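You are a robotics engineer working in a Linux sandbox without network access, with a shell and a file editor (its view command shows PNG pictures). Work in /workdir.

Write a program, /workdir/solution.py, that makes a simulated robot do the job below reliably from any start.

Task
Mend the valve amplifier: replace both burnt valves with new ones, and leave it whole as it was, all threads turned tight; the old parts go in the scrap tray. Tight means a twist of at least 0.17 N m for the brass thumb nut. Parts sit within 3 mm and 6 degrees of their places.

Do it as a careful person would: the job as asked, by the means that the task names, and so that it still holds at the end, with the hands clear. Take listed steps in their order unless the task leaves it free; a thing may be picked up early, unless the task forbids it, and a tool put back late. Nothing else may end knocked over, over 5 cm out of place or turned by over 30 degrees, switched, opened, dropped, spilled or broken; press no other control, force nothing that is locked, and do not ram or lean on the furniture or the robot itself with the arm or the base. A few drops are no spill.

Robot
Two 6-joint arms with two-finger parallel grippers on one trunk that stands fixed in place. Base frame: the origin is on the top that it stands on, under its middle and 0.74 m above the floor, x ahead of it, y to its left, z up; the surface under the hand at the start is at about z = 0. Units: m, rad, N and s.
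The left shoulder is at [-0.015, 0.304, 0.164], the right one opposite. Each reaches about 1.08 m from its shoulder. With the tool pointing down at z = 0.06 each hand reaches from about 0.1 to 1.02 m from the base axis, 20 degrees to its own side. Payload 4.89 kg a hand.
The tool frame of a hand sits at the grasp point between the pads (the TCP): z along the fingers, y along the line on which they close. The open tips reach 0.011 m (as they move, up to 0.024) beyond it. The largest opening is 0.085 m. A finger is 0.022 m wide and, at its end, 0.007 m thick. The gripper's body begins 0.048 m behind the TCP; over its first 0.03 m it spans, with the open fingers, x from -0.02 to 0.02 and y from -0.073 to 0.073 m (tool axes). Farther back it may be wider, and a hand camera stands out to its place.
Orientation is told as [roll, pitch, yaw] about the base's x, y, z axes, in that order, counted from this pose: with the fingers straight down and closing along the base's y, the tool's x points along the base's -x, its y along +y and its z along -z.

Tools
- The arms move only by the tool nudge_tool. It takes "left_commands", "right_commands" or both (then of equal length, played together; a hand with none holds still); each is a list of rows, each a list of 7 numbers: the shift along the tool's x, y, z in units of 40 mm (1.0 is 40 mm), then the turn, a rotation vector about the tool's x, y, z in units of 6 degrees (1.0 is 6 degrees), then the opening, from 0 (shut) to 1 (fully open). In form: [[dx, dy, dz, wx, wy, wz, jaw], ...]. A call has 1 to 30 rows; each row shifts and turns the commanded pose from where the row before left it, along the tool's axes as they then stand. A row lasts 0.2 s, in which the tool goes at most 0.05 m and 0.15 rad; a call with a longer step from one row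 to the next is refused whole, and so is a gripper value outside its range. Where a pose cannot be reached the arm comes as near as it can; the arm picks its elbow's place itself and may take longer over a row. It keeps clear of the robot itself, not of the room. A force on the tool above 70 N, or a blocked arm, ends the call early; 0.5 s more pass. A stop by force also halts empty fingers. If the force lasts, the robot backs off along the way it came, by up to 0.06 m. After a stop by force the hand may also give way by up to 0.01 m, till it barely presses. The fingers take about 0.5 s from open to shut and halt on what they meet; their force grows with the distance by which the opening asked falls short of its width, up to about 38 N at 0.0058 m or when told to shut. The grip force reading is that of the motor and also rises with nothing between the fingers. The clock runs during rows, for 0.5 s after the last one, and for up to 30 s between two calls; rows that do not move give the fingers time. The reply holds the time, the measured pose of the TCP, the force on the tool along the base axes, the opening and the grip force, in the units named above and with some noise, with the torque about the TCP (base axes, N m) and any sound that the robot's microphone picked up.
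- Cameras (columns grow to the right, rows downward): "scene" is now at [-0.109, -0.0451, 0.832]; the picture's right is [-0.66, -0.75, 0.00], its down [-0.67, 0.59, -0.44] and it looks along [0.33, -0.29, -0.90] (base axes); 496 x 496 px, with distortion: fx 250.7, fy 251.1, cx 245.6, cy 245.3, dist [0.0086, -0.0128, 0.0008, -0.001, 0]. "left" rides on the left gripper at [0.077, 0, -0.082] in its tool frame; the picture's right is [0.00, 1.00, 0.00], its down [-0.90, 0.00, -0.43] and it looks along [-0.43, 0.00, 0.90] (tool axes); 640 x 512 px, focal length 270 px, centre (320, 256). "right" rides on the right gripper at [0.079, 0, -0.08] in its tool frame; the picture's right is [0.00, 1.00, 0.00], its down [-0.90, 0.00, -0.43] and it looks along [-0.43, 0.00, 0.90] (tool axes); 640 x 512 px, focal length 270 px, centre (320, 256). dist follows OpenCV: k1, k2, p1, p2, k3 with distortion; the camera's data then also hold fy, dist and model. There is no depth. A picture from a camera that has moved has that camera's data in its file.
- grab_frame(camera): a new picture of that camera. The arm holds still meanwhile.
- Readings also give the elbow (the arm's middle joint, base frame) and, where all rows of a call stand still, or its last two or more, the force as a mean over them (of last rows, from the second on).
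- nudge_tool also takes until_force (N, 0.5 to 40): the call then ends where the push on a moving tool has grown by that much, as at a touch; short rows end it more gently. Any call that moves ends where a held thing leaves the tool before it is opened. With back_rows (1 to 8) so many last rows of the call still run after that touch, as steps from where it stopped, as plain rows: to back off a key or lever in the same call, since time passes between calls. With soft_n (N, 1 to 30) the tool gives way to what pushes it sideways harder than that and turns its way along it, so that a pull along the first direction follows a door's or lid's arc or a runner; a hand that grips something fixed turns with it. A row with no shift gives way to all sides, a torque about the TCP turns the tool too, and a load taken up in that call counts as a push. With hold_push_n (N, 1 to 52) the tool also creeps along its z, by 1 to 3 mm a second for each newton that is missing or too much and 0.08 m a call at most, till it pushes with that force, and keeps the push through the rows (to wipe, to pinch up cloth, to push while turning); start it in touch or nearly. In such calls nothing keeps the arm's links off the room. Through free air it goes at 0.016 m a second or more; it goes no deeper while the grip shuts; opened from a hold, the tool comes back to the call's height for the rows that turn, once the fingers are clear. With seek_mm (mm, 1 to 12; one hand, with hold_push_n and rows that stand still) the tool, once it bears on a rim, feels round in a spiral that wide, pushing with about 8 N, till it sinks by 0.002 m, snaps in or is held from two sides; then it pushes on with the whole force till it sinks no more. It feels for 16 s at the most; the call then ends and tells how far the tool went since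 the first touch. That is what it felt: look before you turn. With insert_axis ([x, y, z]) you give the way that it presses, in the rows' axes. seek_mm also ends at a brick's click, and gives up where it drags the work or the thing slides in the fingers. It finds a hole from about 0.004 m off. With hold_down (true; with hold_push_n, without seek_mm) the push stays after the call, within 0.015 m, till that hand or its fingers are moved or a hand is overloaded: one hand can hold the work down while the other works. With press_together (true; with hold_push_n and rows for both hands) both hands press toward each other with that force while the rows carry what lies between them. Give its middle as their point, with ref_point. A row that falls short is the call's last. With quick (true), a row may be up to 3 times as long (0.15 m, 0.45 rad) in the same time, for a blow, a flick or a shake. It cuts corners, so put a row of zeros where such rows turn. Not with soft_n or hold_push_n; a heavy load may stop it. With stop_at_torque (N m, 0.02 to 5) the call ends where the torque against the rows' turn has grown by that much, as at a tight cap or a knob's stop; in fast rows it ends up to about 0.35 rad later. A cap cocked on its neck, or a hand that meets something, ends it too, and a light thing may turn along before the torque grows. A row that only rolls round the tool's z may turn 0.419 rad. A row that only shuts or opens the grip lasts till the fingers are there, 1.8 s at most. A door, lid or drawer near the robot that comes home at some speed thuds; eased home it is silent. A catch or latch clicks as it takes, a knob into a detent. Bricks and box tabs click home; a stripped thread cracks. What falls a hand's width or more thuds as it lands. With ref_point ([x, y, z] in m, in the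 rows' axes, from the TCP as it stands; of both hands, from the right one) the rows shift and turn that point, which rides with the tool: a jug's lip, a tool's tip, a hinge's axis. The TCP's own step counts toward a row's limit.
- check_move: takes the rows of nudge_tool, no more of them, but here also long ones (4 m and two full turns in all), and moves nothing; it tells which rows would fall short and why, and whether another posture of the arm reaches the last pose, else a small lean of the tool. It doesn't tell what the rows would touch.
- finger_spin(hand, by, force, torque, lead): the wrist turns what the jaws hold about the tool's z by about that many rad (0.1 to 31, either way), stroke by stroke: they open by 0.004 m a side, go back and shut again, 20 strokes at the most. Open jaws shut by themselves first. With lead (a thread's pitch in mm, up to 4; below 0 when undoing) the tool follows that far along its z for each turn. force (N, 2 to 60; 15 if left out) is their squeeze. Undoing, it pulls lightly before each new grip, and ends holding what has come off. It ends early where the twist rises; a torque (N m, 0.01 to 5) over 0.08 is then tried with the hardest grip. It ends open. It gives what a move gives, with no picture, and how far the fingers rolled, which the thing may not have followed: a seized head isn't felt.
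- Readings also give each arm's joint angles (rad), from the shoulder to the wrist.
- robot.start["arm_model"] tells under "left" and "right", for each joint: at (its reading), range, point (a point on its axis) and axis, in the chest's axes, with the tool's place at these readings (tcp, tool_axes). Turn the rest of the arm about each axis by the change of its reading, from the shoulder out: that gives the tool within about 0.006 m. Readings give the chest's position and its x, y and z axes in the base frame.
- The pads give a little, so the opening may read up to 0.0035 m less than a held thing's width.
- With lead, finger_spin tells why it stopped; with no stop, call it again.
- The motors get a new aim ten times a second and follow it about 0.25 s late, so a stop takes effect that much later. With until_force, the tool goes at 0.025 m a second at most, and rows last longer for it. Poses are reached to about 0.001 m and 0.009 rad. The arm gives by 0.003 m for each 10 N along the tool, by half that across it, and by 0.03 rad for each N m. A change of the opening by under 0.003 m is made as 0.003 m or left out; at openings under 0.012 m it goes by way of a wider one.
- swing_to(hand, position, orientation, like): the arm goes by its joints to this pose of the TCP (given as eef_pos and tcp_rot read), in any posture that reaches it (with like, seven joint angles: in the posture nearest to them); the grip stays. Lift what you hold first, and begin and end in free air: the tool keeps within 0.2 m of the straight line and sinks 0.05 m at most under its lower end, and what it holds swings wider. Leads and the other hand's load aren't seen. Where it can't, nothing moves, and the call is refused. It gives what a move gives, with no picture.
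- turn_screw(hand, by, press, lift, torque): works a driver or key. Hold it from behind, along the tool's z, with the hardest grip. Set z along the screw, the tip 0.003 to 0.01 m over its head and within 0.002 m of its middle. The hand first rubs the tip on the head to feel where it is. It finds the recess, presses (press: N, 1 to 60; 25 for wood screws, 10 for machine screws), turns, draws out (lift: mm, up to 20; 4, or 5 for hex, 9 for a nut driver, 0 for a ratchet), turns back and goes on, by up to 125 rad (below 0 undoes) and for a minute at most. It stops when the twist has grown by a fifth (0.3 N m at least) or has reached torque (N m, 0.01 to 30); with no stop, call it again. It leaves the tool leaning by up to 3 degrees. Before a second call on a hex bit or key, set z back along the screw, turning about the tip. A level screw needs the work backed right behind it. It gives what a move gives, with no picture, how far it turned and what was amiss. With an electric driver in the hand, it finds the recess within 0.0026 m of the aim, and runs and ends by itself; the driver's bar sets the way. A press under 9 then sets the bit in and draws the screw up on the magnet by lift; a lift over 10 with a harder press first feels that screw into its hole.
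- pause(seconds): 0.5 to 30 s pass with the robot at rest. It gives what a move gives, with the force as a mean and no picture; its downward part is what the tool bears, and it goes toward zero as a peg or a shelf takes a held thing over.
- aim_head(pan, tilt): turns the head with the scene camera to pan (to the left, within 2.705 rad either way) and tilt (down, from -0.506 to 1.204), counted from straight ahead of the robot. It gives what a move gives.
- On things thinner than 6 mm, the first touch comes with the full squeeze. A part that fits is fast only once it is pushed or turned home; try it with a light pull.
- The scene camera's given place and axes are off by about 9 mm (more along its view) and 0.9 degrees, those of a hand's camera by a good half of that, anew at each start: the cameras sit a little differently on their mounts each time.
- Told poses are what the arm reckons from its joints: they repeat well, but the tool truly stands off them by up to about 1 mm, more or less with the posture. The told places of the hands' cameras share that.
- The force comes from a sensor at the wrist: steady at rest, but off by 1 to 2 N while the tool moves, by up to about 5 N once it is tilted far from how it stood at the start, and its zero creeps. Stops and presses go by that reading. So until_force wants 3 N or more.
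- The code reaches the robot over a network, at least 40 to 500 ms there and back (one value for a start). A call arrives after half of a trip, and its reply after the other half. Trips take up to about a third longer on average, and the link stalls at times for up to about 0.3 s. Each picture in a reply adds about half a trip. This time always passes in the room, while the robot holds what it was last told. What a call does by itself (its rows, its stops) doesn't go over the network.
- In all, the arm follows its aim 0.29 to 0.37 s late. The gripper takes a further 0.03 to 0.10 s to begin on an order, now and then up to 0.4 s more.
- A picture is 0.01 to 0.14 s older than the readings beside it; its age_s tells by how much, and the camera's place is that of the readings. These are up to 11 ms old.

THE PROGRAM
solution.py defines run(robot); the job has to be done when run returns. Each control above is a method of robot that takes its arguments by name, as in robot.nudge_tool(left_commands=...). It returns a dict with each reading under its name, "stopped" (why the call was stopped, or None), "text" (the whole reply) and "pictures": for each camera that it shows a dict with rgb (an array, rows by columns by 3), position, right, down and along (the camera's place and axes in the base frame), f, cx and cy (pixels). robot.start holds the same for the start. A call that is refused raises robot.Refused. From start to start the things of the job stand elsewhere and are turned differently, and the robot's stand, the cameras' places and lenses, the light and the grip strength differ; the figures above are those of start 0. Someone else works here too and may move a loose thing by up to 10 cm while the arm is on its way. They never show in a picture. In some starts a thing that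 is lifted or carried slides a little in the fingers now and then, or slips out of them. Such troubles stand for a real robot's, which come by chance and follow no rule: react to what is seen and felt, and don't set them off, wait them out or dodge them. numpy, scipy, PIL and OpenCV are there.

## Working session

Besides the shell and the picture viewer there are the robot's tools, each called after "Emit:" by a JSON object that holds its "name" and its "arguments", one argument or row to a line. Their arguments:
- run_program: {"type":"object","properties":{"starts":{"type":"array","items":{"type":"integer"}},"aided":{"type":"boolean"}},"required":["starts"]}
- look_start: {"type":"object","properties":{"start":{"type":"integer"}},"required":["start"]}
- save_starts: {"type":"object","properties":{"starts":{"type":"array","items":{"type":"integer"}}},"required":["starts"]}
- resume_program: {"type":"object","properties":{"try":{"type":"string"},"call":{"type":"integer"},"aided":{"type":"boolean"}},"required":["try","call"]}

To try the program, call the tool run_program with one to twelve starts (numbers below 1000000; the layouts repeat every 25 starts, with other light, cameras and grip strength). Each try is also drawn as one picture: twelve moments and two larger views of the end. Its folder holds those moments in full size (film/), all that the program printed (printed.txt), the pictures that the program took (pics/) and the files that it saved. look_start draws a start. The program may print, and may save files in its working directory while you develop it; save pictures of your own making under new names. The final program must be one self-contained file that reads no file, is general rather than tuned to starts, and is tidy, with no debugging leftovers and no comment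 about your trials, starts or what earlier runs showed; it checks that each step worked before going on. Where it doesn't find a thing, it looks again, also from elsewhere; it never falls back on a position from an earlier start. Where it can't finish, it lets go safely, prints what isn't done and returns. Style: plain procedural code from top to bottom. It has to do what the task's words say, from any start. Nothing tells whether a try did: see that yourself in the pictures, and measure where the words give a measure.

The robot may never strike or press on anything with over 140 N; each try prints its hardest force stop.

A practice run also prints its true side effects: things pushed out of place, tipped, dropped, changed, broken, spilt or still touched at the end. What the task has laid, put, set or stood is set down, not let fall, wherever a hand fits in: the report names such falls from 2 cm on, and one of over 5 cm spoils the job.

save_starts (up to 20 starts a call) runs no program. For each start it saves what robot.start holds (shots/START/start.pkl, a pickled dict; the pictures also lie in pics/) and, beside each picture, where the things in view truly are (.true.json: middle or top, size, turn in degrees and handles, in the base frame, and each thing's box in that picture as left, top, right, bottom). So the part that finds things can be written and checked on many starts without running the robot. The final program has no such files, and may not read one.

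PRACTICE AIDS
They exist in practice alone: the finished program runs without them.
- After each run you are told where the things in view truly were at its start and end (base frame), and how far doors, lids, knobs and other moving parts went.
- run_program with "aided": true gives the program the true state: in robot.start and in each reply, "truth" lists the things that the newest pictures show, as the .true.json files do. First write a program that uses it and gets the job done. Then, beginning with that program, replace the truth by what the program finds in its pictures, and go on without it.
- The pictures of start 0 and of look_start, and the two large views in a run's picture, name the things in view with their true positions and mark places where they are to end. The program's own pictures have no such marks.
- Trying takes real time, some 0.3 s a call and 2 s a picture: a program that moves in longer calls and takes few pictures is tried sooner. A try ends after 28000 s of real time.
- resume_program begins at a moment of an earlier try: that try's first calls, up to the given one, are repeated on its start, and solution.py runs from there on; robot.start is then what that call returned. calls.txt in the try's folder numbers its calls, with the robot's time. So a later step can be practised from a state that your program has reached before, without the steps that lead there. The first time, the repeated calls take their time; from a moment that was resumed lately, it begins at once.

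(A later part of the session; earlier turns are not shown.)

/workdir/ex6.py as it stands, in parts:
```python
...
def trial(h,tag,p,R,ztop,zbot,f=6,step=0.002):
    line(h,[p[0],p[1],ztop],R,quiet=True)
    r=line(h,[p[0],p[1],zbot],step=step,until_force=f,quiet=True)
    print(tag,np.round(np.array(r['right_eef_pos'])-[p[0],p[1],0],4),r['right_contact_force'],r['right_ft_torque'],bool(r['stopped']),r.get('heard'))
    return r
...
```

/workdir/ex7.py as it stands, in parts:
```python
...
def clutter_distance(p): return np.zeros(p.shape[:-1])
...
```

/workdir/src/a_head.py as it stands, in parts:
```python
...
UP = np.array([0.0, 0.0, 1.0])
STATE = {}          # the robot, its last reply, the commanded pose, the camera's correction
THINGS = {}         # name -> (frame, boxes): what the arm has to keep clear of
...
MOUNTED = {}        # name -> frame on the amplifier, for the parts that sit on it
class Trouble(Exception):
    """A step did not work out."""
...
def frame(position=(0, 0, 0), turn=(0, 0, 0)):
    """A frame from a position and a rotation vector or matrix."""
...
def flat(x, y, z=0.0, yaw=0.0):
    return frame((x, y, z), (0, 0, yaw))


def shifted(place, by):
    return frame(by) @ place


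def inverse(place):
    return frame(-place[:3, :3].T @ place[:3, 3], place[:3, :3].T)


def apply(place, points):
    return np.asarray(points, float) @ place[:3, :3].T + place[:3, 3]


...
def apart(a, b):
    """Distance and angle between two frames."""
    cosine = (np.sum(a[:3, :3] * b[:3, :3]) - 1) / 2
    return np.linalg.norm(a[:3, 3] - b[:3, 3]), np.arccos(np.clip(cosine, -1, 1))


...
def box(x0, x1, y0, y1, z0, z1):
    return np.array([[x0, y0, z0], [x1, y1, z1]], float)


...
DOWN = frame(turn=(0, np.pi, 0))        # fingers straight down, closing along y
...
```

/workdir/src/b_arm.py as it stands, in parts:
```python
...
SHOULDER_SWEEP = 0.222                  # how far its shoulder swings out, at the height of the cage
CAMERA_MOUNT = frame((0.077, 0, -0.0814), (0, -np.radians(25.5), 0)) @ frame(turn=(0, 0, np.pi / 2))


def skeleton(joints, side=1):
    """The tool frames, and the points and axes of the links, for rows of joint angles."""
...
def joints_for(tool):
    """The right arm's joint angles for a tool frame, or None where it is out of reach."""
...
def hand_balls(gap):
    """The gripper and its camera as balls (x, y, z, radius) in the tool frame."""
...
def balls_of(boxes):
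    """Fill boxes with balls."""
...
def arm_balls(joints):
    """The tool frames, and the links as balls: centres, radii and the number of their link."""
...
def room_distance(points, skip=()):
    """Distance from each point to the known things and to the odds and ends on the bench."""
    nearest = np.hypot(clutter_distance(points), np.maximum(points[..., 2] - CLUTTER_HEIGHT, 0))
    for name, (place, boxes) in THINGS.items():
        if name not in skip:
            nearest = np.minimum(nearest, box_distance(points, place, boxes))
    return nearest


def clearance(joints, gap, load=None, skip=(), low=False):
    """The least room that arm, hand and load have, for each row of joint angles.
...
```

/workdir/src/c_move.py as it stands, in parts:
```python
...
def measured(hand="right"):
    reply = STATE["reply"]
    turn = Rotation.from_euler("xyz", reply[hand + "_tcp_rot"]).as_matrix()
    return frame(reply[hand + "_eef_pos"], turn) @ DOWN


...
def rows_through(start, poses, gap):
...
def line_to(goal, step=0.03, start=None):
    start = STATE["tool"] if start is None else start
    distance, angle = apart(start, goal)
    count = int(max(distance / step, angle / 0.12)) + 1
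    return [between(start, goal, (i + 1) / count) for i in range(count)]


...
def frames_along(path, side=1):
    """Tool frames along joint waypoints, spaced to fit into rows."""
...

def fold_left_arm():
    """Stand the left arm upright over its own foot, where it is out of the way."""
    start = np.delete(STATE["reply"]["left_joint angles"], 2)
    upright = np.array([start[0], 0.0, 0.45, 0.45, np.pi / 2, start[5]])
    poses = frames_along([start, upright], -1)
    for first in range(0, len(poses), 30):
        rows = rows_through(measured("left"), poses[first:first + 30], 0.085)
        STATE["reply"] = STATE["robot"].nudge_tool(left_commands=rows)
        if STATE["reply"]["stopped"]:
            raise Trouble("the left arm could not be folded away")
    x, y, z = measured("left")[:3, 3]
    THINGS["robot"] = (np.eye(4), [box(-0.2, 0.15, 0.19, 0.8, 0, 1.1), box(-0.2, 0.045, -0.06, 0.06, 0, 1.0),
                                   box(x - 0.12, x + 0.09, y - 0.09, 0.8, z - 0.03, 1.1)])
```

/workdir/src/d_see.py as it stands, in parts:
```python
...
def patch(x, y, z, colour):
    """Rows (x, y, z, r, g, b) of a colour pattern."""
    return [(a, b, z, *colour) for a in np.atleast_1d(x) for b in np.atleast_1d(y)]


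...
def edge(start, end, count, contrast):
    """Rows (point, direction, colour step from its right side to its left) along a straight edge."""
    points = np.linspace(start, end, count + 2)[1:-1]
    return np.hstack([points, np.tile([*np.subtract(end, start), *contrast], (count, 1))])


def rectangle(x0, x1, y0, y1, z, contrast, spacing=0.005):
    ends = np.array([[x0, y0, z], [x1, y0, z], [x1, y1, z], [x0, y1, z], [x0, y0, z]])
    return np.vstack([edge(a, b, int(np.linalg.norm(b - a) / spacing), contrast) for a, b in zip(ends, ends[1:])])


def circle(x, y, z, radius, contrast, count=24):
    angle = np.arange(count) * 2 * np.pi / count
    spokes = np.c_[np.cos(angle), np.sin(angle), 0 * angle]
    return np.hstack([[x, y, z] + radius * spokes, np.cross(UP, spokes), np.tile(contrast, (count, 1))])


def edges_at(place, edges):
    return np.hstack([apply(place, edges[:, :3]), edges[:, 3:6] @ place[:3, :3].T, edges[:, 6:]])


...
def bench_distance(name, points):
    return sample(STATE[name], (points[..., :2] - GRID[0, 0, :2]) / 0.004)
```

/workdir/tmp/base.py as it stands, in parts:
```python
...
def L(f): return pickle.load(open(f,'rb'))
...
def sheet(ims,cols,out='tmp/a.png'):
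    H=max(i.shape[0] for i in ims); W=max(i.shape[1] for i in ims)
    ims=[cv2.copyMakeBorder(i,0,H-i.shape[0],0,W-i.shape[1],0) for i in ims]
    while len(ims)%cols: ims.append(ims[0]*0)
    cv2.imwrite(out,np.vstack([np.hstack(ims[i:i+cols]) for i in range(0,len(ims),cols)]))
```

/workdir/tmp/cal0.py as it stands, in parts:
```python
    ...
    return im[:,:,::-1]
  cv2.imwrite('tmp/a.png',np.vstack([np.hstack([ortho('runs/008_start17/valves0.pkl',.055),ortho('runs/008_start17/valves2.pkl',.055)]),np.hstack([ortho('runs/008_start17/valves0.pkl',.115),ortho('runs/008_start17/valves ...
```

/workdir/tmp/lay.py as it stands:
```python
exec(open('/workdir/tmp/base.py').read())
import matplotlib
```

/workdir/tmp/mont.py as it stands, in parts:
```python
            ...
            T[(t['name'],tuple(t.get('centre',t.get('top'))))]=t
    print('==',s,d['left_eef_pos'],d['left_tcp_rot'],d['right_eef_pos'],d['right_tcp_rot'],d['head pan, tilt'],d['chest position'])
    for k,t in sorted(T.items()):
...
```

View /workdir/tmp/a.png

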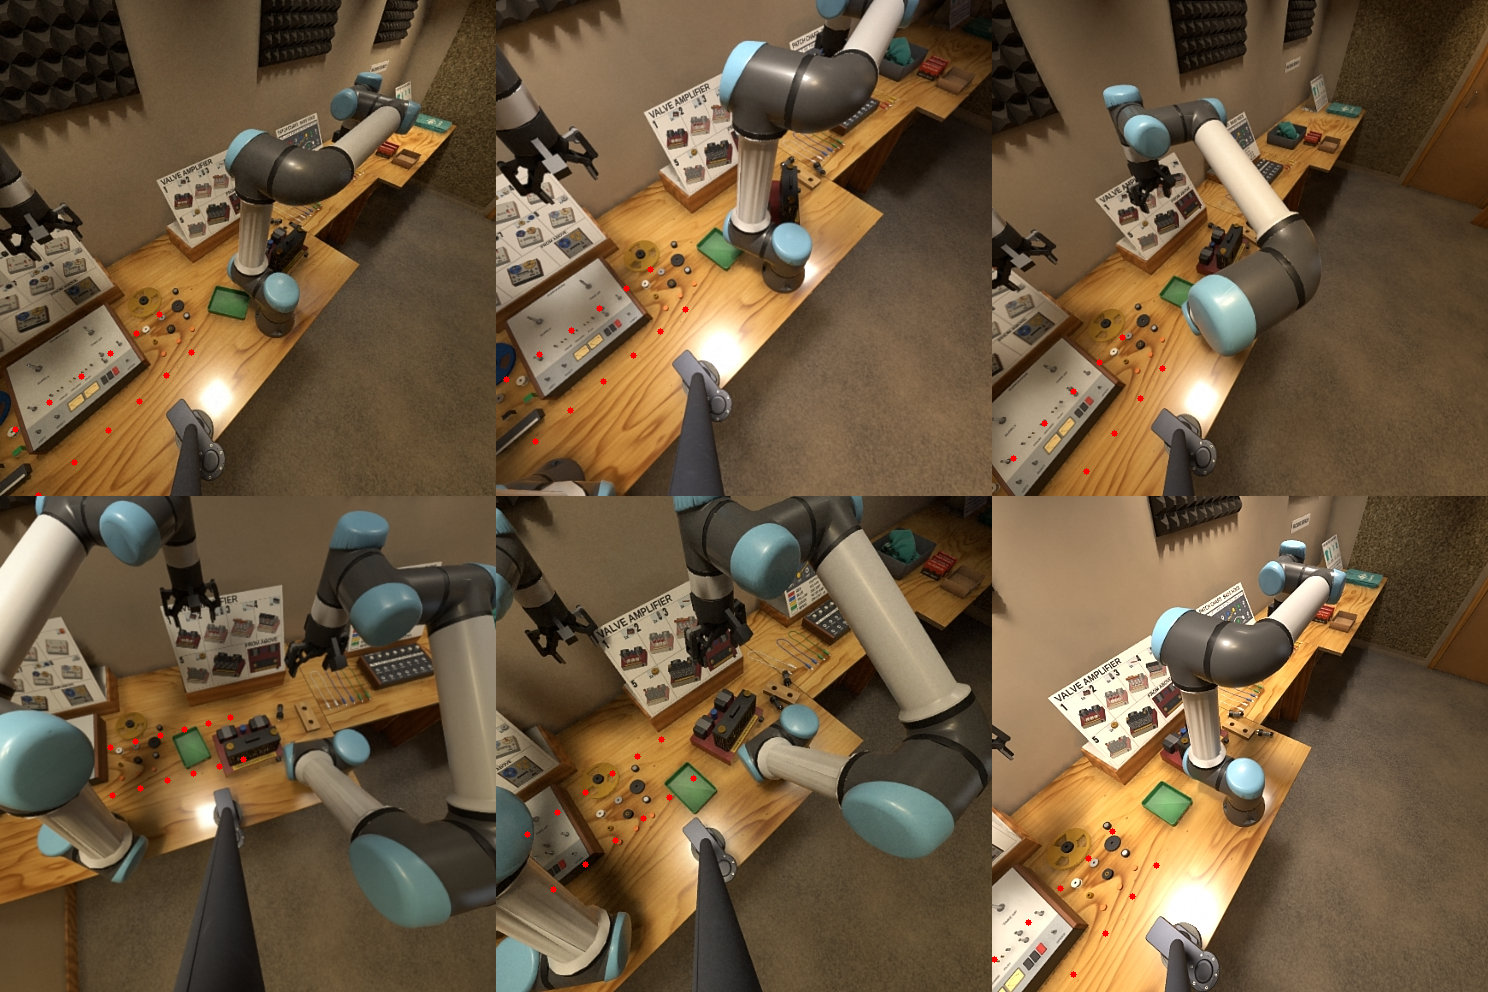

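```bash
cd /workdir; df -h . | tail -1; du -sh runs; ls runs; ls runs/007_start17 runs/008_start17 runs/009_start17 | tr '\n' ' '; ls sv/17/pics | head -5; cat sv/17/pics/$(ls sv/17/pics | grep json | tail -1); cat sv/17/calls.txt | head -8
```

```text
/dev/vda        252G  2.3G   79G   3% /
721M	runs
003_start6
004_start17
005_start17
006_start17
007_start17
008_start17
009_start17
010_start0
010_start1
010_start2
011_start1
012_start0
012_start1
013_start1
013_start2
013_start3
013_start4
013_start5
013_start6
014_start10
014_start11
014_start12
014_start13
014_start14
014_start15
014_start7
014_start8
014_start9
015_start16
015_start17
015_start18
015_start19
015_start20
015_start21
015_start22
015_start23
015_start24
016_start0
runs/007_start17: bar0.pkl bar0.png bar1.pkl bar1.png bar2.pkl bar2.png bar3.pkl bar3.png cage0.pkl cage0.png cage1.pkl cage1.png cage2.pkl cage2.png cage3.pkl cage3.png cage4.pkl cage4.png cagedown.pkl cagedown.png calls.txt film film.png held0.pkl held0.png held1.pkl held1.png nonuts.pkl nonuts.png nutdown.pkl nutdown.png nutdown2.pkl nutdown2.png pics printed.txt solution.py  runs/008_start17: bar_a.pkl bar_a.png bar_b.pkl bar_b.png bar_c.pkl bar_c.png bardown.pkl bardown.png calls.txt film film.png pics printed.txt sock0.pkl sock0.png sock1.pkl sock1.png sock2.pkl sock2.png solution.py t_a.pkl t_a.png t_b.pkl t_b.png v_a.pkl v_a.png v_b.pkl v_b.png v_c.pkl v_c.png v_d.pkl v_d.png valves0.pkl valves0.png valves1.pkl valves1.png valves2.pkl valves2.png  runs/009_start17: bar_c.pkl bar_c.png calls.txt film film.png pics printed.txt solution.py v_a.pkl v_a.png v_b.pkl v_b.png v_c.pkl v_c.png v_d.pkl v_d.png 000_left.json
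000_left.png
000_right.json
000_right.png
000_scene.json
{"position": [0.2235, -0.4056, 0.5018], "right": [-0.0049, 1.0, 0.0001], "down": [0.9024, 0.0043, 0.4309], "along": [0.4309, 0.0021, -0.9024], "f": 270.4, "cx": 320.0, "cy": 256.0, "age_s": 0.035}1 3.4 s nudge_tool
2 5.2 s nudge_tool
3 5.3 s grab_frame
4 8.5 s nudge_tool
5 8.6 s grab_frame
6 8.8 s grab_frame
7 12.1 s nudge_tool
8 12.2 s grab_frame
```

```bash
cd /workdir; python3 - <<'E'
exec(open('/workdir/tmp/base.py').read())
ims=[]
for f in ['007_start17/held0','007_start17/nutdown','007_start17/nonuts','007_start17/cage0','007_start17/cage3','007_start17/cagedown','007_start17/bar0','008_start17/bar_a','008_start17/bardown','008_start17/valves0','008_start17/v_b','008_start17/sock0']:
    d=L(f'runs/{f}.pkl'); im=np.uint8(d['rgb'])[:,:,::-1].copy(); cv2.putText(im,f.split('/')[1],(5,20),0,.7,(0,255,0),2); ims.append(cv2.resize(im,None,fx=.75,fy=.75,interpolation=cv2.INTER_AREA))
    print(f,d['read']['right_eef_pos'],d['read']['right_tcp_rot'],d['read']['right_finger_gap'])
sheet(ims,4)
E
```

```text
007_start17/held0 [0.2538, -0.2406, 0.1982] [-0.002, -0.004, 2.293] 0.0248
007_start17/nutdown [0.1502, -0.1701, 0.0787] [0.0, -0.002, -0.001] 0.0448
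007_start17/nonuts [0.3223, -0.1793, 0.26] [0.002, 0.002, -0.266] 0.0451
007_start17/cage0 [0.2737, -0.1655, 0.2301] [-0.003, 0.002, 1.302] 0.0352
007_start17/cage3 [0.2738, -0.166, 0.206] [-0.002, 0.002, 1.309] 0.0118
007_start17/cagedown [0.1701, 0.0299, 0.261] [-0.004, 0.0, 1.566] 0.0355
007_start17/bar0 [0.3135, -0.176, 0.249] [0.004, 0.002, -0.262] 0.0851
008_start17/bar_a [0.2737, -0.1651, 0.2102] [0.002, -0.002, 1.311] 0.0403
008_start17/bardown [0.4493, -0.0589, 0.276] [-0.004, -0.004, 1.571] 0.04
008_start17/valves0 [0.3028, -0.1731, 0.2098] [0.0, 0.0, -0.262] 0.0851
008_start17/v_b [0.2626, -0.2081, 0.1281] [0.0, 0.0, 1.314] 0.0451
008_start17/sock0 [0.321, -0.2232, 0.2022] [-0.005, -0.003, -0.26] 0.0847
```

View /workdir/tmp/a.png

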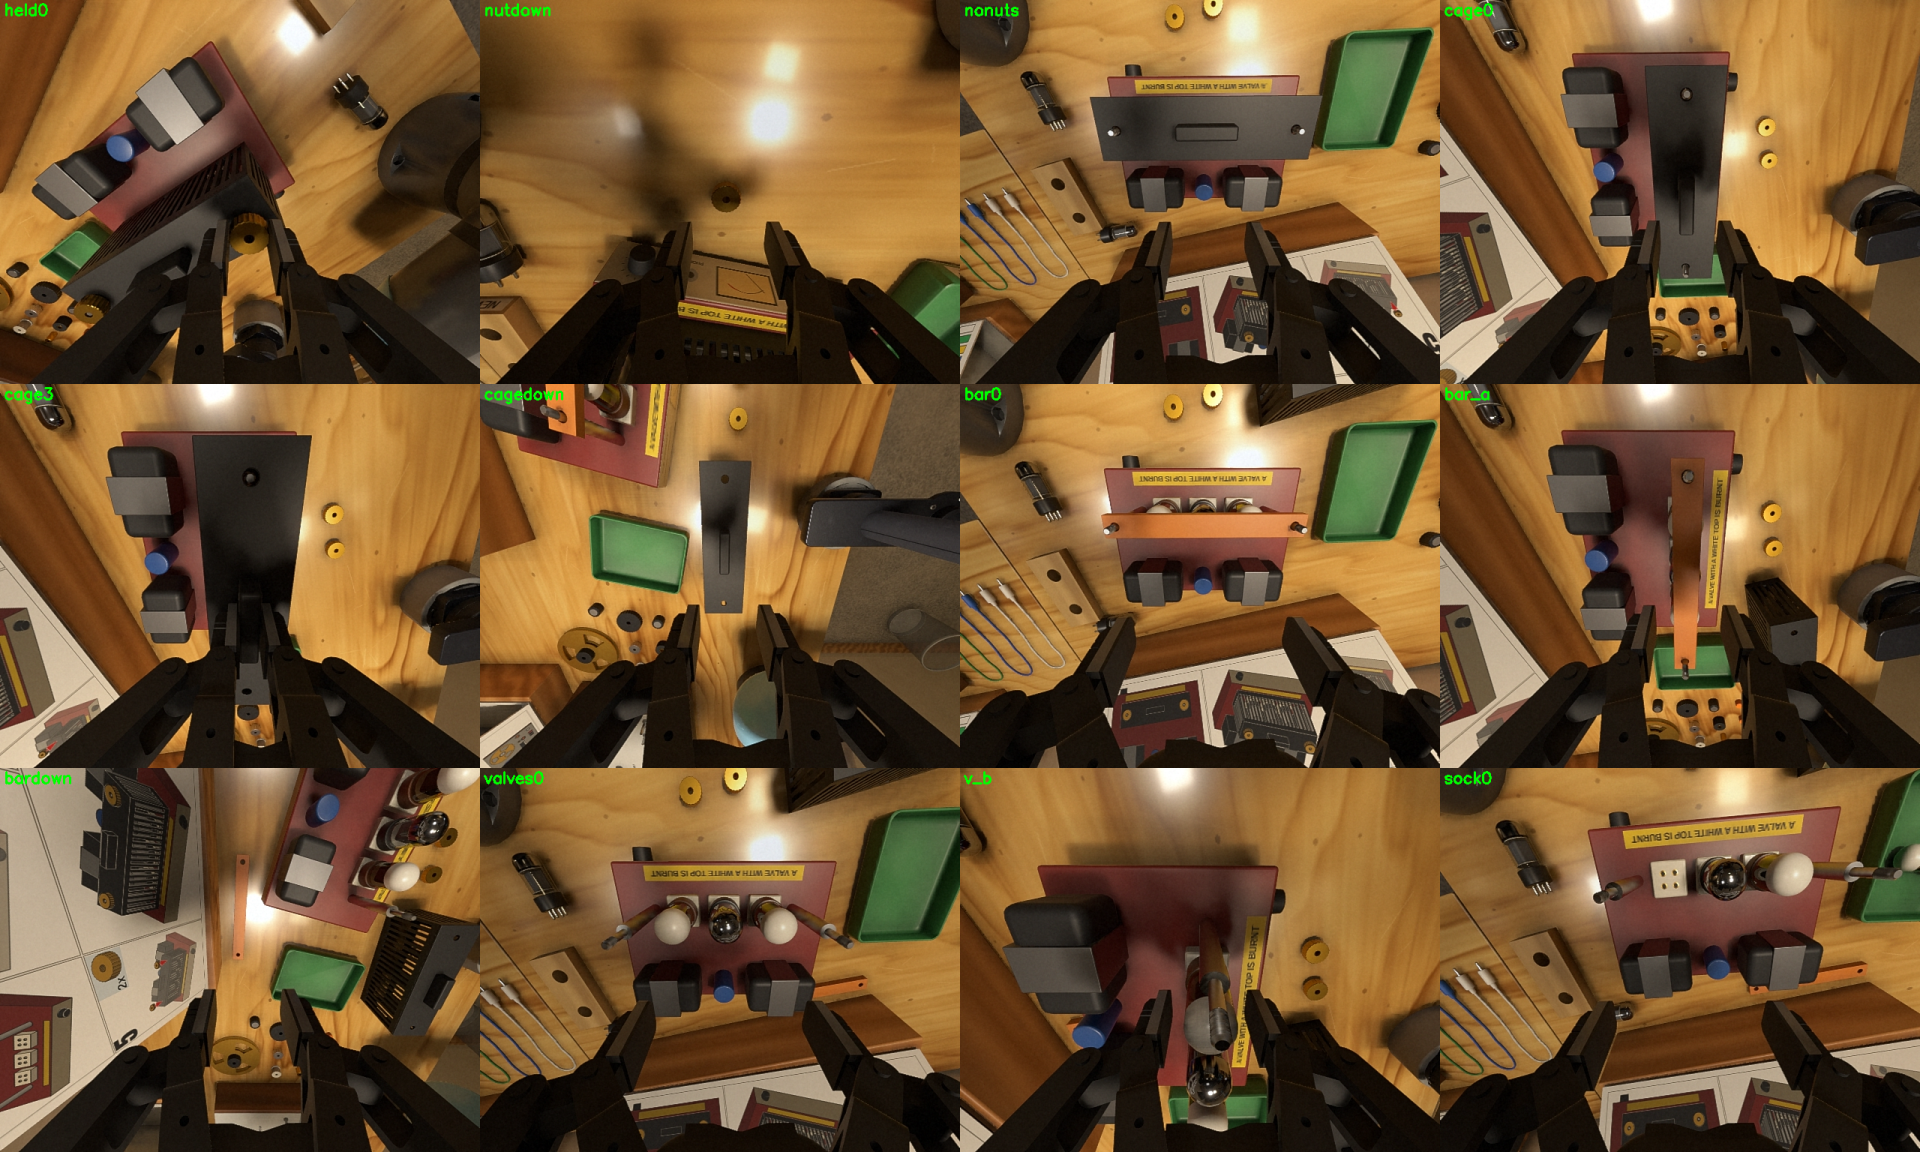

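```bash
cd /workdir; cat > tmp/t8.py <<'E'
exec(open('/workdir/tmp/base.py').read())
M=np.diag([1.,-1,1,1])
MEET=flat(0.33,-0.03,0.36,-1.0)@frame(turn=(0,np.pi/2,0))
print(MEET)
for r in (0,np.pi/2,2.9):
  for b in (0,-0.08):
    T=MEET@frame((0,0,b),(0,0,r)); q=joints_for(M@T@M); print(q, apart(skeleton(q,-1)[0][0],T))
t,c,r,l=arm_balls(joints_for(M@MEET@M)); print('lowest',[(k,round((c[0,l==k,2]-r[l==k]).min(),3)) for k in range(8)])
def dist(A,ga,B,gb):
    a=hand_balls(ga); b=hand_balls(gb)
    d=np.linalg.norm(apply(A,a[:,:3])[:,None]-apply(B,b[:,:3])[None],axis=2)-a[:,3:]-b[:,3]
    return d.min()
Lt=MEET@frame(turn=(0,0,np.pi/2))
VL=frame((0.02,0,0.01),(0,-np.pi/2,0))
V0=Lt@VL; print(V0)
rest=LYING['rest']
for s in (0.052,0.056,0.06):
 for away in (0,0.35,0.6):
  out=[]
  for yaw in (0,np.pi):
    for lean in (-.5,-.25,0,.25,.5):
        # lean>0: body over the valve's top
        g=flat(s-0.041,0,0.016,yaw)@DOWN@frame(turn=(0,lean*(1 if yaw==0 else -1),0))@frame((0,0,-0.0106))
        grip=inverse(g)@rest
        best=None
        for sg in (1,-1):
            V=V0@frame(turn=(0,0,sg*(np.pi/2+away)))
            if V[2,0]<0: R=V@inverse(grip)
        out.append(min(dist(Lt,0.05,R,0.0285),dist(Lt,0.032,R,0.045)))
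  print(s,away,np.round(out,3), R[:3,2])
# regrasp
V=MEET@VL
print([round(min(dist(MEET,0.032,V@flat(0,0,0.07,y)@DOWN,0.045),dist(MEET,0.05,V@flat(0,0,0.07,y)@DOWN,0.03)),3) for y in np.arange(0,6.3,.5)])
E
python3 tmp/t8.py
```

```text
[[ 0.      0.8415  0.5403  0.33  ]
 [-0.      0.5403 -0.8415 -0.03  ]
 [-1.      0.      0.      0.36  ]
 [ 0.      0.      0.      1.    ]]
[0.5631 0.0802 2.4802 4.1312 1.1339 0.    ] (np.float64(1.6653345369377348e-16), np.float64(0.0))
[ 0.3583 -0.1627  2.7036  4.1117  0.9291  0.    ] (np.float64(1.3092278833360675e-16), np.float64(0.0))
[ 0.5631  0.0802  2.4802  4.1312  1.1339 -1.5708] (np.float64(1.6653345369377348e-16), np.float64(0.0))
[ 0.3583 -0.1627  2.7036  4.1117  0.9291 -1.5708] (np.float64(1.3092278833360675e-16), np.float64(0.0))
[ 0.5631  0.0802  2.4802  4.1312  1.1339 -2.9   ] (np.float64(7.850462293418876e-17), np.float64(0.0))
[ 0.3583 -0.1627  2.7036  4.1117  0.9291 -2.9   ] (np.float64(7.97218214573518e-17), np.float64(0.0))
lowest [(0, np.float64(-0.032)), (1, np.float64(0.088)), (2, np.float64(0.102)), (3, np.float64(0.518)), (4, np.float64(0.213)), (5, np.float64(0.21)), (6, np.float64(0.185)), (7, np.float64(0.313))]
[[ 0.5403  0.     -0.8415  0.3522]
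 [-0.8415  0.     -0.5403 -0.0276]
 [ 0.      1.      0.      0.36  ]
 [ 0.      0.      0.      1.    ]]
0.052 0 [-0.014 -0.012 -0.003  0.004  0.008 -0.014 -0.012 -0.003  0.004  0.008] [ 0.3695  0.2373 -0.8984]
0.052 0.35 [-0.01  -0.007  0.001  0.006  0.009 -0.01  -0.007  0.001  0.006  0.009] [ 0.2031  0.4965 -0.844 ]
0.052 0.6 [-0.006 -0.003  0.005  0.008  0.007 -0.006 -0.003  0.005  0.008  0.007] [ 0.0954  0.6641 -0.7415]
0.056 0 [-0.013 -0.008  0.001  0.008  0.012 -0.013 -0.008  0.001  0.008  0.012] [ 0.3695  0.2373 -0.8984]
0.056 0.35 [-0.01  -0.004  0.005  0.01   0.011 -0.01  -0.004  0.005  0.01   0.011] [ 0.2031  0.4965 -0.844 ]
0.056 0.6 [-0.007 -0.001  0.008  0.01   0.009 -0.007 -0.001  0.008  0.01   0.009] [ 0.0954  0.6641 -0.7415]
0.06 0 [-0.012 -0.005  0.004  0.011  0.015 -0.012 -0.005  0.004  0.011  0.015] [ 0.3695  0.2373 -0.8984]
0.06 0.35 [-0.007 -0.001  0.008  0.013  0.014 -0.007 -0.001  0.008  0.013  0.014] [ 0.2031  0.4965 -0.844 ]
0.06 0.6 [-0.005  0.002  0.011  0.013  0.012 -0.005  0.002  0.011  0.013  0.012] [ 0.0954  0.6641 -0.7415]
[np.float64(0.017), np.float64(0.014), np.float64(0.014), np.float64(0.015), np.float64(0.013), np.float64(0.013), np.float64(0.016), np.float64(0.016), np.float64(0.014), np.float64(0.014), np.float64(0.013), np.float64(0.013), np.float64(0.016)]
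```

```bash
cd /workdir; sed -i 's/for away in (0,0.35,0.6)/for away in (0.6,0.9,1.2)/; s/frame((0.02,0,0.01)/frame((0.018,0,0.011)/' tmp/t8.py; python3 tmp/t8.py | tail -10; cat runs/009_start17/printed.txt | tail -30; grep -n "spin" -A3 runs/00[4-7]_start17/solution.py | head -30; grep -h -i "stroke\|roll\|come off" runs/00[4-7]_start17/printed.txt | head
```

```text
0.052 0.6 [-0.007 -0.002  0.006  0.01   0.009 -0.007 -0.002  0.006  0.01   0.009] [ 0.0954  0.6641 -0.7415]
0.052 0.9 [-0.008 -0.002  0.007  0.009  0.009 -0.008 -0.002  0.007  0.009  0.009] [-0.0107  0.8295 -0.5585]
0.052 1.2 [-0.003  0.004  0.01   0.009  0.008 -0.003  0.004  0.01   0.009  0.008] [-0.0829  0.9419 -0.3256]
0.056 0.6 [-0.007  0.001  0.01   0.012  0.011 -0.007  0.001  0.01   0.012  0.011] [ 0.0954  0.6641 -0.7415]
0.056 0.9 [-0.007  0.001  0.01   0.012  0.012 -0.007  0.001  0.01   0.012  0.012] [-0.0107  0.8295 -0.5585]
0.056 1.2 [-0.002  0.006  0.014  0.013  0.012 -0.002  0.006  0.014  0.013  0.012] [-0.0829  0.9419 -0.3256]
0.06 0.6 [-0.004  0.004  0.013  0.015  0.014 -0.004  0.004  0.013  0.015  0.014] [ 0.0954  0.6641 -0.7415]
0.06 0.9 [-0.004  0.004  0.013  0.015  0.015 -0.004  0.004  0.013  0.015  0.015] [-0.0107  0.8295 -0.5585]
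0.06 1.2 [-0.     0.009  0.017  0.017  0.016 -0.     0.009  0.017  0.017  0.016] [-0.0829  0.9419 -0.3256]
[np.float64(0.019), np.float64(0.016), np.float64(0.016), np.float64(0.017), np.float64(0.016), np.float64(0.015), np.float64(0.018), np.float64(0.018), np.float64(0.016), np.float64(0.016), np.float64(0.015), np.float64(0.016), np.float64(0.018)]
clock: 614.9
left_eef_pos: [0.3508, 0.3499, 0.4501]
left_tcp_rot: [0.0, 0.0, 0.002]
left_contact_force: [0.2, -0.2, -0.4]
left_mean force: [0.15, -0.06, -0.38]
left_ft_torque: [0.03, 0.01, -0.01]
left_finger_gap: 0.0851
left_grip_force: 0.1
left_joint angles: [-0.229, -0.475, 0.0, 1.653, 1.176, 1.571, -0.227]
left_elbow: [-0.1278, 0.3689, 0.5419]
right_eef_pos: [0.2653, -0.2102, 0.1431]
right_tcp_rot: [-0.002, -0.007, -0.441]
right_contact_force: [4.4, -15.8, 24.6]
right_mean force: [4.82, -15.6, 22.77]
right_ft_torque: [0.3, 0.44, 0.56]
right_finger_gap: 0.0285
right_grip_force: 36.8
right_joint angles: [0.328, -0.487, 0.0, 2.464, 1.981, 1.578, 0.77]
right_elbow: [-0.1309, -0.4781, 0.5399]
right joints allow a turn about the tool's z of: [2.269, -3.84]
chest position: [0.0, -0.0, 0.164]
chest axes: [[1.0, 0.0, 0.0002], [0.0, 1.0, -0.0001], [-0.0002, 0.0001, 1.0]]
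head pan, tilt: [-0.232, 1.021]
[('burnt valve', [0.28, -0.121, 0.099], -111.0, 0), ('burnt valve', [0.267, -0.211, 0.111], 155.0, 1)]
seek [-0.0018  0.0029  0.1432] [0.0, -0.3, 0.7] [0.0, 0.04, 0.02] True None
r [ 0.2598 -0.208   0.1432] t=638.4 p=[0.2591, -0.2074, 0.1431] rpy=[-0.012, 0.005, 1.299] F=[1.7, -2.7, 7.3] T=[-0.13, -0.1, -0.03] gap=0.0285 gf=36.8 stop= {'the right tool went since the first touch': [0.0, 0.0005, 0.0]}
{'stopped': None, 'the right tool went since the first touch': [0.0, 0.0005, 0.0]}
[('burnt valve', [0.28, -0.121, 0.099], -111.0, 0), ('burnt valve', [0.26, -0.206, 0.111], -105.0, 1)]
r [ 0.2591 -0.2074  0.1431] t=640.2 p=[0.2592, -0.207, 0.1431] rpy=[-0.012, 0.005, 1.299] F=[0.3, -0.5, -0.1] T=[0.06, 0.03, 0.02] gap=0.04 gf=0.1 stop= {}
[('burnt valve', [0.28, -0.121, 0.099], -111.0, 0), ('burnt valve', [0.286, -0.216, 0.097], -110.0, 41)]
runs/004_start17/solution.py:73:    r=upd(robot.finger_spin(hand=h,by=-3.0,lead=-1.0)); print(r['text'])
runs/004_start17/solution.py-74-    r=snap(robot,h,'nut2'); print(tr(r,'nut'))
runs/004_start17/solution.py:75:    r=upd(robot.finger_spin(hand=h,by=-12.0,lead=-1.0)); print(brief(r,h),extra(r))
runs/004_start17/solution.py-76-    r=snap(robot,h,'nut3'); print(tr(r,'nut'))
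--
runs/005_start17/solution.py:82:def spin(h,**kw):
runs/005_start17/solution.py:83:    r=upd(S['robot'].finger_spin(hand=h,**kw)); sync(h); print('spin',kw,brief(r,h),extra(r)); return r
runs/005_start17/solution.py-84-def run(robot):
runs/005_start17/solution.py-85-    begin(robot); h='right'
runs/005_start17/solution.py-86-    jmove('left',[0.35,0.35,0.45],down(0))
--
runs/005_start17/solution.py:95:    spin(h,by=-3.0,lead=-1.0)
runs/005_start17/solution.py-96-    r=snap(h,'nut2'); print(tr(r,'brass'))
runs/005_start17/solution.py:97:    spin(h,by=-12.0,lead=-1.0)
runs/005_start17/solution.py-98-    r=snap(h,'nut3'); print(tr(r,'brass'))
runs/005_start17/solution.py:99:    r=spin(h,by=-31.0,lead=-1.0)
runs/005_start17/solution.py-100-    r=snap(h,'nut4'); print(tr(r,'brass'))
--
runs/006_start17/solution.py:82:def spin(h,**kw):
runs/006_start17/solution.py:83:    r=upd(S['robot'].finger_spin(hand=h,**kw)); sync(h); print('spin',kw,brief(r,h),extra(r)); return r
runs/006_start17/solution.py-84-def run(robot):
runs/006_start17/solution.py-85-    begin(robot); h='right'; S['rightjaw']=0.038
runs/006_start17/solution.py-86-    for k in range(5):
runs/006_start17/solution.py:87:        r=spin(h,by=-12.0,lead=-1.0)
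runs/006_start17/solution.py-88-        q=snap(h,f'nut{k}'); print(tr(q,'brass'))
runs/006_start17/solution.py-89-        if r['stopped'] or r['right_grip_force']>5: break
runs/006_start17/solution.py-90-    print(r['text'])
--
runs/007_start17/solution.py:82:def spin(h,**kw):
runs/007_start17/solution.py:83:    r=upd(S['robot'].finger_spin(hand=h,**kw)); sync(h); print('spin',kw,brief(r,h),extra(r)); return r
fingers rolled: 0.0
strokes: 0
t=57.5 p=[0.2632, -0.1607, 0.26] rpy=[0.015, 0.005, -2.725] F=[-0.4, 0.1, 0.2] T=[-0.01, -0.06, 0.01] gap=0.0 gf=30.0 q=[0.499, -0.459, 0.0, 2.14, 1.686, 1.587, -3.06] stop=the jaws are shut, and hold nothing {'stopped': 'the jaws are shut, and hold nothing', 'stops so far': '2, the hardest at 70 N', 'fingers rolled': 0.0, 'strokes': 0}
spin {'by': -3.0, 'lead': -1.0} t=39.5 p=[0.2548, -0.2408, 0.1867] rpy=[0.002, -0.005, 2.742] F=[0.0, 0.0, 0.1] T=[-0.03, 0.01, 0.02] gap=0.0381 gf=0.0 stop= {'stopped': None, 'fingers rolled': -3.002, 'strokes': 2}
spin {'by': -12.0, 'lead': -1.0} t=102.2 p=[0.2542, -0.2404, 0.1885] rpy=[0.003, 0.003, 2.175] F=[0.1, -0.1, 0.3] T=[0.0, 0.02, 0.0] gap=0.0381 gf=0.0 stop= {'stopped': None, 'fingers rolled': -12.008, 'strokes': 5}
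spin {'by': -31.0, 'lead': -1.0} t=166.3 p=[0.2538, -0.2407, 0.1913] rpy=[0.0, 0.004, 2.866] F=[0.1, -0.4, -0.2] T=[0.04, 0.0, -0.02] gap=0.0381 gf=0.0 stop= {'stopped': None, 'fingers rolled': -13.265, 'strokes': 5}
spin {'by': -12.0, 'lead': -1.0} t=226.0 p=[0.2538, -0.2408, 0.1985] rpy=[-0.002, -0.003, 2.293] F=[0.6, 0.0, -0.7] T=[-0.03, 0.07, 0.0] gap=0.0248 gf=36.7 stop=it has come off its thread and is still held {'stopped': 'it has come off its thread and is still held', 'fingers rolled': -12.008, 'strokes': 5}
fingers rolled: -12.008
strokes: 5
stopped: it has come off its thread and is still held
```

```bash
cd /workdir; python3 - <<'E'
import re
p='src/c_move.py'; s=open(p).read()
s=s[:s.index('def fold_left_arm')]
s+='''def can_reach(tool, gap, skip=(), load=None, room=0.001):
    """Whether the hand can come to a frame along its fingers and leave it upward."""
    joints = [joints_for(pose) for pose in (tool, backed(tool, HOVER / 2), backed(tool, HOVER), shifted(tool, UP * HOVER))]
    if any(q is None for q in joints) or np.ptp(joints, axis=0).max() > 1.2:
        return False
    return bool(np.all(clearance(np.array(joints), gap, load, skip, low=True) > room))


def play_left(poses, gap):
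    """Take the left hand through these frames, and note the room that its arm then takes."""
    for first in range(0, len(poses), 30):
        rows = rows_through(measured("left"), poses[first:first + 30], gap)
        STATE["reply"] = STATE["robot"].nudge_tool(left_commands=rows)
        if STATE["reply"]["stopped"]:
            break
    _, centres, radii, link = arm_balls(np.delete(STATE["reply"]["left_joint angles"], 2))
    low, high = [centres[0] * [1, -1, 1] + side * radii[:, None] for side in (-1, 1)]
    THINGS["left arm"] = (np.eye(4), [np.array([low[link == i].min(0), high[link == i].max(0)]) for i in range(1, 8)])
    THINGS["left hand"] = (measured("left"), HAND_BOXES)
    if STATE["reply"]["stopped"] or apart(measured("left"), poses[-1])[0] > 0.01:
        raise Trouble(f"the left arm fell short ({STATE['reply']['stopped']})")


def slide_left(goal, gap):
    play_left(line_to(goal, 0.02, measured("left")), gap)


def swing_left(joints, gap):
    play_left(frames_along([np.delete(STATE["reply"]["left_joint angles"], 2), np.array(joints)], -1), gap)
'''
open(p,'w').write(s)
p='src/a_head.py'; s=open(p).read()
s=s.replace('''def inverse(place):''','''def backed(tool, by):
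    return tool @ frame((0, 0, -by))


def rolled(place, by):
    return place @ frame(turn=(0, 0, by))


def inverse(place):''')
open(p,'w').write(s)
p='src/b_arm.py'; s=open(p).read()
s=s.replace('''CAMERA_MOUNT = frame((0.077, 0, -0.0814), (0, -np.radians(25.5), 0)) @ frame(turn=(0, 0, np.pi / 2))
''','''HOVER = 0.065                           # how far from a thing the hand stops to look at it
CLUTTER_HEIGHT = 0.035
CAMERA_MOUNT = rolled(frame((0.077, 0, -0.0814), (0, -np.radians(25.5), 0)), np.pi / 2)
HAND_BOXES = [box(-0.043, 0.043, -0.043, 0.043, -0.17, -0.072), box(0.03, 0.105, -0.035, 0.035, -0.137, -0.073),
              box(-0.02, 0.02, -0.066, 0.066, -0.08, -0.025), box(-0.012, 0.012, -0.034, 0.034, -0.025, 0.023)]
''')
s=s.replace('clutter_distance(points)','bench_distance("clutter", points)')
open(p,'w').write(s)
E
cat > src/e_things.py <<'E'
# ---------------------------------------------------------------- the things of the job
#
# A kind of thing has boxes that contain it, a colour pattern to find it by (with the step and the
# least likeness of that search), its edges for an eye, and the width and height at which the jaws
# take it. Its frame lies under its middle, with x along its length; a valve's frame lies at the
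# tips of its pins, with z along the valve.

WOOD, RED, BLACK, GREY = (182, 135, 70), (105, 65, 55), (62, 57, 50), (140, 130, 115)
BRASS, YELLOW, BLUE, GREEN = (215, 160, 45), (150, 120, 50), (85, 100, 135), (75, 125, 65)
BROWN, WHITE, SOOT, ORANGE = (85, 48, 20), (170, 155, 135), (42, 36, 32), (205, 115, 55)
DARKER, LIGHTER, GOLDEN = (-0.8, -1, -0.4), (1, 1, 1), (1, 0.7, 0)
STUDS, SOCKETS = (-0.078, 0.078), (-0.044, 0.0, 0.044)
UPRIGHT = {"rest": np.eye(4), "freedom": (0.005, 0.005, 0, 0, 0, 0.05), "period": np.pi, "least": 0.45, "share": 0.5}

AMPLIFIER_EDGES = np.vstack(
    [rectangle(x - 0.0145, x + 0.0145, 0.065, 0.1124, 0.1065, LIGHTER, 0.004) for x in (-0.065, 0.065)]
    + [rectangle(-0.0855, 0.0855, -0.046, -0.0302, 0.055, (0.5, 1, -0.2), 0.007),
       rectangle(-0.1196, 0.1196, -0.0496, 0.1196, 0.054, DARKER, 0.012),
       circle(0, 0.091, 0.0945, 0.0117, (-0.6, 0.2, 1), 12)])
CLOSED_EDGES = np.vstack([AMPLIFIER_EDGES, rectangle(-0.095, 0.095, -0.027, 0.027, 0.159, DARKER, 0.01)]
                         + [circle(x, 0, 0.172, 0.0121, GOLDEN, 20) for x in STUDS])
AMPLIFIER = {
    **UPRIGHT,
    "boxes": [box(-0.119, 0.119, -0.049, 0.119, 0, 0.053), box(0.07, 0.1, -0.065, -0.049, 0.01, 0.042),
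              box(-0.1, -0.03, 0.066, 0.112, 0.05, 0.105), box(0.03, 0.1, 0.066, 0.112, 0.05, 0.105),
              box(-0.011, 0.011, 0.08, 0.102, 0.05, 0.094)]
    + [box(x - 0.005, x + 0.005, -0.005, 0.005, 0.05, 0.171) for x in STUDS],
    "pattern": patch((-0.111, 0.111), (-0.035, 0.0, 0.04, 0.08, 0.11), 0.055, RED)
    + patch((-0.08, -0.04, 0.0, 0.04, 0.08), 0.052, 0.055, RED)
    + patch((-0.07, -0.035, 0.0, 0.035, 0.07), -0.038, 0.055, YELLOW)
    + patch((-0.065, 0.065), (0.074, 0.089, 0.104), 0.106, GREY)
    + patch((-0.09, -0.04, 0.04, 0.09), (0.078, 0.1), 0.104, BLACK)
    + patch((-0.004, 0.004), (0.087, 0.095), 0.095, BLUE)
    + patch((-0.132, 0.132), (-0.03, 0.03, 0.09), 0.054, WOOD)
    + patch((-0.09, -0.02, 0.05), (-0.062, 0.14), 0.054, WOOD),
    "edges": lambda eye: AMPLIFIER_EDGES, "step": 0.012, "period": 2 * np.pi, "least": 0.3, "width": 0.07}
CLOSED_PATTERN = (AMPLIFIER["pattern"] + patch((-0.055, -0.02, 0.02, 0.055), (-0.016, 0.016), 0.159, BLACK)
                  + patch((-0.084, -0.072, 0.072, 0.084), (-0.005, 0.005), 0.172, BRASS))

CAGE = {
    **UPRIGHT,
    "boxes": [box(-0.095, 0.095, -0.027, 0.027, 0, 0.104), box(-0.025, 0.025, -0.006, 0.006, 0.104, 0.124)],
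    "pattern": patch((-0.088, -0.06, -0.03, 0.03, 0.06, 0.088), (-0.02, 0.02), 0.104, BLACK)
    + patch((-0.085, -0.03, 0.03, 0.085), (-0.036, 0.036), 0.104, WOOD)
    + patch((-0.104, 0.104), (-0.015, 0.015), 0.104, WOOD),
    "edges": lambda eye: rectangle(-0.095, 0.095, -0.027, 0.027, 0.104, (-1, -0.4, -0.2), 0.004),
    "step": 0.008, "width": 0.012, "grip": 0.131}

BAR = {
    **UPRIGHT,
    "boxes": [box(-0.088, 0.088, -0.01, 0.01, 0, 0.012)],
    "pattern": patch((-0.085, -0.068, -0.035, 0.0, 0.035, 0.068, 0.085), (-0.006, 0.006), 0.012, ORANGE)
    + patch((-0.08, -0.04, 0.0, 0.04, 0.08), (-0.018, 0.018), 0.006, WOOD)
    + patch((-0.096, 0.096), (-0.005, 0.005), 0.006, WOOD),
    "edges": lambda eye: np.vstack([rectangle(-0.088, 0.088, -0.01, 0.01, 0.012, (1, -1, -0.6), 0.004)]
                                   + [circle(x, 0, 0.012, 0.004, (-1, -0.4, 0), 16) for x in STUDS]),
    "step": 0.006, "width": 0.02, "grip": 0.026}

NUT = {
    **UPRIGHT,
    "boxes": [box(-0.012, 0.012, -0.012, 0.012, 0, 0.013)],
    "pattern": [(*row[:3], *BRASS) for row in circle(0, 0, 0.013, 0.008, LIGHTER, 10)]
    + [(*row[:3], *WOOD) for row in circle(0, 0, 0.006, 0.019, LIGHTER, 10)] + 2 * patch(0, 0, 0.013, BROWN),
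    "edges": lambda eye: np.vstack([circle(0, 0, 0.013, 0.0121, (1, 0.7, -1), 24), circle(0, 0, 0.013, 0.0032, DARKER, 12)]),
    "freedom": (0.005, 0.005, 0, 0, 0, 0), "step": 0.003, "period": 0, "width": 0.025, "grip": 0.027}

TRAY = {
    **UPRIGHT,
    "boxes": [box(-0.055, 0.055, -0.075, 0.075, 0, 0.004)]
    + [box(x - 0.002, x + 0.002, -0.075, 0.075, 0, 0.032) for x in (-0.053, 0.053)]
    + [box(-0.055, 0.055, y - 0.002, y + 0.002, 0, 0.032) for y in (-0.073, 0.073)],
    "pattern": patch((-0.048, 0.048), np.linspace(-0.068, 0.068, 5), 0.03, GREEN)
    + patch((-0.025, 0.025), (-0.068, -0.03, 0.03, 0.068), 0.03, GREEN)
    + patch((-0.064, 0.064), (-0.06, -0.02, 0.02, 0.06), 0.026, WOOD)
    + patch((-0.035, 0.0, 0.035), (-0.084, 0.084), 0.026, WOOD),
    "edges": None, "step": 0.01, "least": 0.6}

HOLDER = {
    **UPRIGHT,
    "boxes": [box(-0.03, 0.03, -0.07, 0.07, 0, 0.022)],
    "pattern": [row for y in (-0.035, 0.035) for row in patch((-0.005, 0.005), (y - 0.005, y + 0.005), 0.022, BROWN)
                + patch((-0.017, 0.017), (y - 0.012, y, y + 0.012), 0.022, WOOD) + patch(0, (y - 0.017, y + 0.017), 0.022, WOOD)],
    "edges": None, "step": 0.006, "least": 0.8}

LEAFLET_PATTERN = (patch(0, np.linspace(-0.195, 0.195, 9), 0.008, BROWN) + patch(0, np.linspace(-0.195, 0.195, 5), 0.085, BROWN)
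                   + patch(-0.008, np.linspace(-0.195, 0.195, 9), 0, WOOD) + patch(0.012, np.linspace(-0.195, 0.195, 5), 0.115, WHITE))


def valve_edges(eye):
    """The outline of a valve's base and of its dome."""
    facing = flat(0, 0, 0, np.arctan2(eye[1], eye[0]))
    graze = np.arccos(min(0.016 / np.hypot(*eye[:2]), 1))
    x, y = 0.016 * np.cos(graze), 0.016 * np.sin(graze)
    sides = [edge((x, y, 0.014), (x, y, 0.03), 7, DARKER), edge((x, -y, 0.03), (x, -y, 0.014), 7, DARKER)]
    rim = circle(0, 0, 0.014, 0.016, DARKER, 40)
    rim = rim[rim[:, 0] > x] if eye[2] > 0.014 else rim[rim[:, 0] < x] * [1, 1, 1, -1, -1, -1, 1, 1, 1]
    slant = frame((0, 0, 0.068), (0, np.arctan2(np.hypot(*eye[:2]), eye[2] - 0.068), 0))
    dome = edges_at(slant, circle(0, 0, 0.001, 0.012, DARKER, 32))
    return edges_at(facing, np.vstack([*sides, rim, dome[dome[:, 2] > 0.067]]))


VALVE = {
    "boxes": [box(-0.007, 0.007, -0.007, 0.007, 0, 0.014), box(-0.0145, 0.0145, -0.0145, 0.0145, 0.014, 0.081)],
    "pattern": patch((-0.024, -0.019, -0.014), (-0.012, -0.004, 0.004, 0.012), 0.017, SOOT)
    + patch((-0.002, 0.006, 0.014), (-0.005, 0.005), 0.016, BLACK) + patch((0.026, 0.032), (-0.007, 0.007), 0.016, SOOT)
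    + patch((-0.024, -0.015), (-0.021, 0.021), 0.016, WOOD) + patch((-0.004, 0.005, 0.014, 0.032), (-0.016, 0.016), 0.016, WOOD)
    + patch((-0.038, 0.046), (-0.01, 0.01), 0.016, WOOD),
    "rest": frame((-0.041, 0, 0.0174), (0, np.radians(92.6), 0)), "freedom": (0, 0.005, 0.005, 0.1, 0, 0),
    "edges": valve_edges, "step": 0.007, "period": 2 * np.pi, "least": 0.5, "share": 0.5, "width": 0.0285, "grip": 0.07}

SEATS = {"cage": flat(0, 0, 0.055), "bar": flat(0, 0, 0.142),
         **{f"nut {i}": flat(x, 0, 0.159) for i, x in enumerate(STUDS)},
         **{f"valve {i}": flat(x, 0, 0.058) for i, x in enumerate(SOCKETS)}}
KINDS = {"amplifier": AMPLIFIER, "cage": CAGE, "bar": BAR, "nut": NUT, "tray": TRAY, "holder": HOLDER,
         "valve": VALVE, "spare": VALVE}


def kind_of(name):
    return KINDS[name.split()[0]]


def put(name, place):
    """Note where a thing is; what is mounted on the amplifier goes with it."""
    THINGS[name] = (place, kind_of(name)["boxes"])
    if name == "amplifier":
        for part, seat in MOUNTED.items():
            put(part, place @ seat)


def put_leaflet(front):
    """The leaflets stand in a row behind the work, each a board leaning back on a block."""
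    THINGS["leaflet block"] = (flat(front, 0), [box(0, 0.5, -2, 2, 0, 0.105)])
    THINGS["leaflet"] = (frame((front, 0, 0.1), (0, 0.6, 0)), [box(0, 0.3, -2, 2, 0, 0.33)])


def place_of(name):
    return THINGS[name][0]


def whole(name):
    """A thing's boxes, with those of the parts on it, and all the other things."""
    parts = MOUNTED if name == "amplifier" else {}
    boxes = kind_of(name)["boxes"] + [bounds + seat[:3, 3] for part, seat in parts.items()
                                      for bounds in kind_of(part)["boxes"]]
    others = [thing for other, thing in THINGS.items() if other != name and other not in parts]
    if STATE["held"] and STATE["held"]["name"] != name:
        others.append((measured() @ STATE["held"]["grip"], kind_of(STATE["held"]["name"])["boxes"]))
    return boxes, others


def hold(name, grip):
    """Note that a thing is in the right hand, at this frame in the tool's frame."""
    THINGS.pop(name, None)
    MOUNTED.pop(name, None)
    balls = balls_of(kind_of(name)["boxes"])
    STATE["held"] = {"name": name, "grip": grip, "balls": np.c_[apply(grip, balls[:, :3]), balls[:, 3]]}


E
sed -i '/^KINDS = {}/d' src/a_head.py; cat tmp/t4.py | head -40; grep -n "GOLDEN" tmp/*.py | head
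```

```text
exec(open('tmp/base.py').read())
yaws=np.radians(np.arange(-180,180,10))
for s in range(25):
    T=TR(s); a=amp_true(T); out=[]
    st=L(f'shots/{s}/start.pkl'); STATE['reply']=st; STATE['fix']=np.eye(4)
    vs=[('R',view_of(st['pictures']['right'],True)),('S',view_of(st['pictures']['scene'],False)),('L',view_of(st['pictures']['left'],False))]+[(n,V(f'sv/{s}/{n}.pkl')) for n in('first0','first1') if os.path.exists(f'sv/{s}/{n}.pkl')]
    t0=time.time()
    for n,v in vs:
        m=search(v,CLOSED_PATTERN,(.1,.44,-.85,.05),.012,yaws)
        if m: out.append(f"{n} {m[0][0]:.2f} {apart(m[0][1],a)[0]*1e3:3.0f}mm {np.degrees(apart(m[0][1],a)[1]):3.0f}")
    print(s,' | '.join(out),round(time.time()-t0,1))
```

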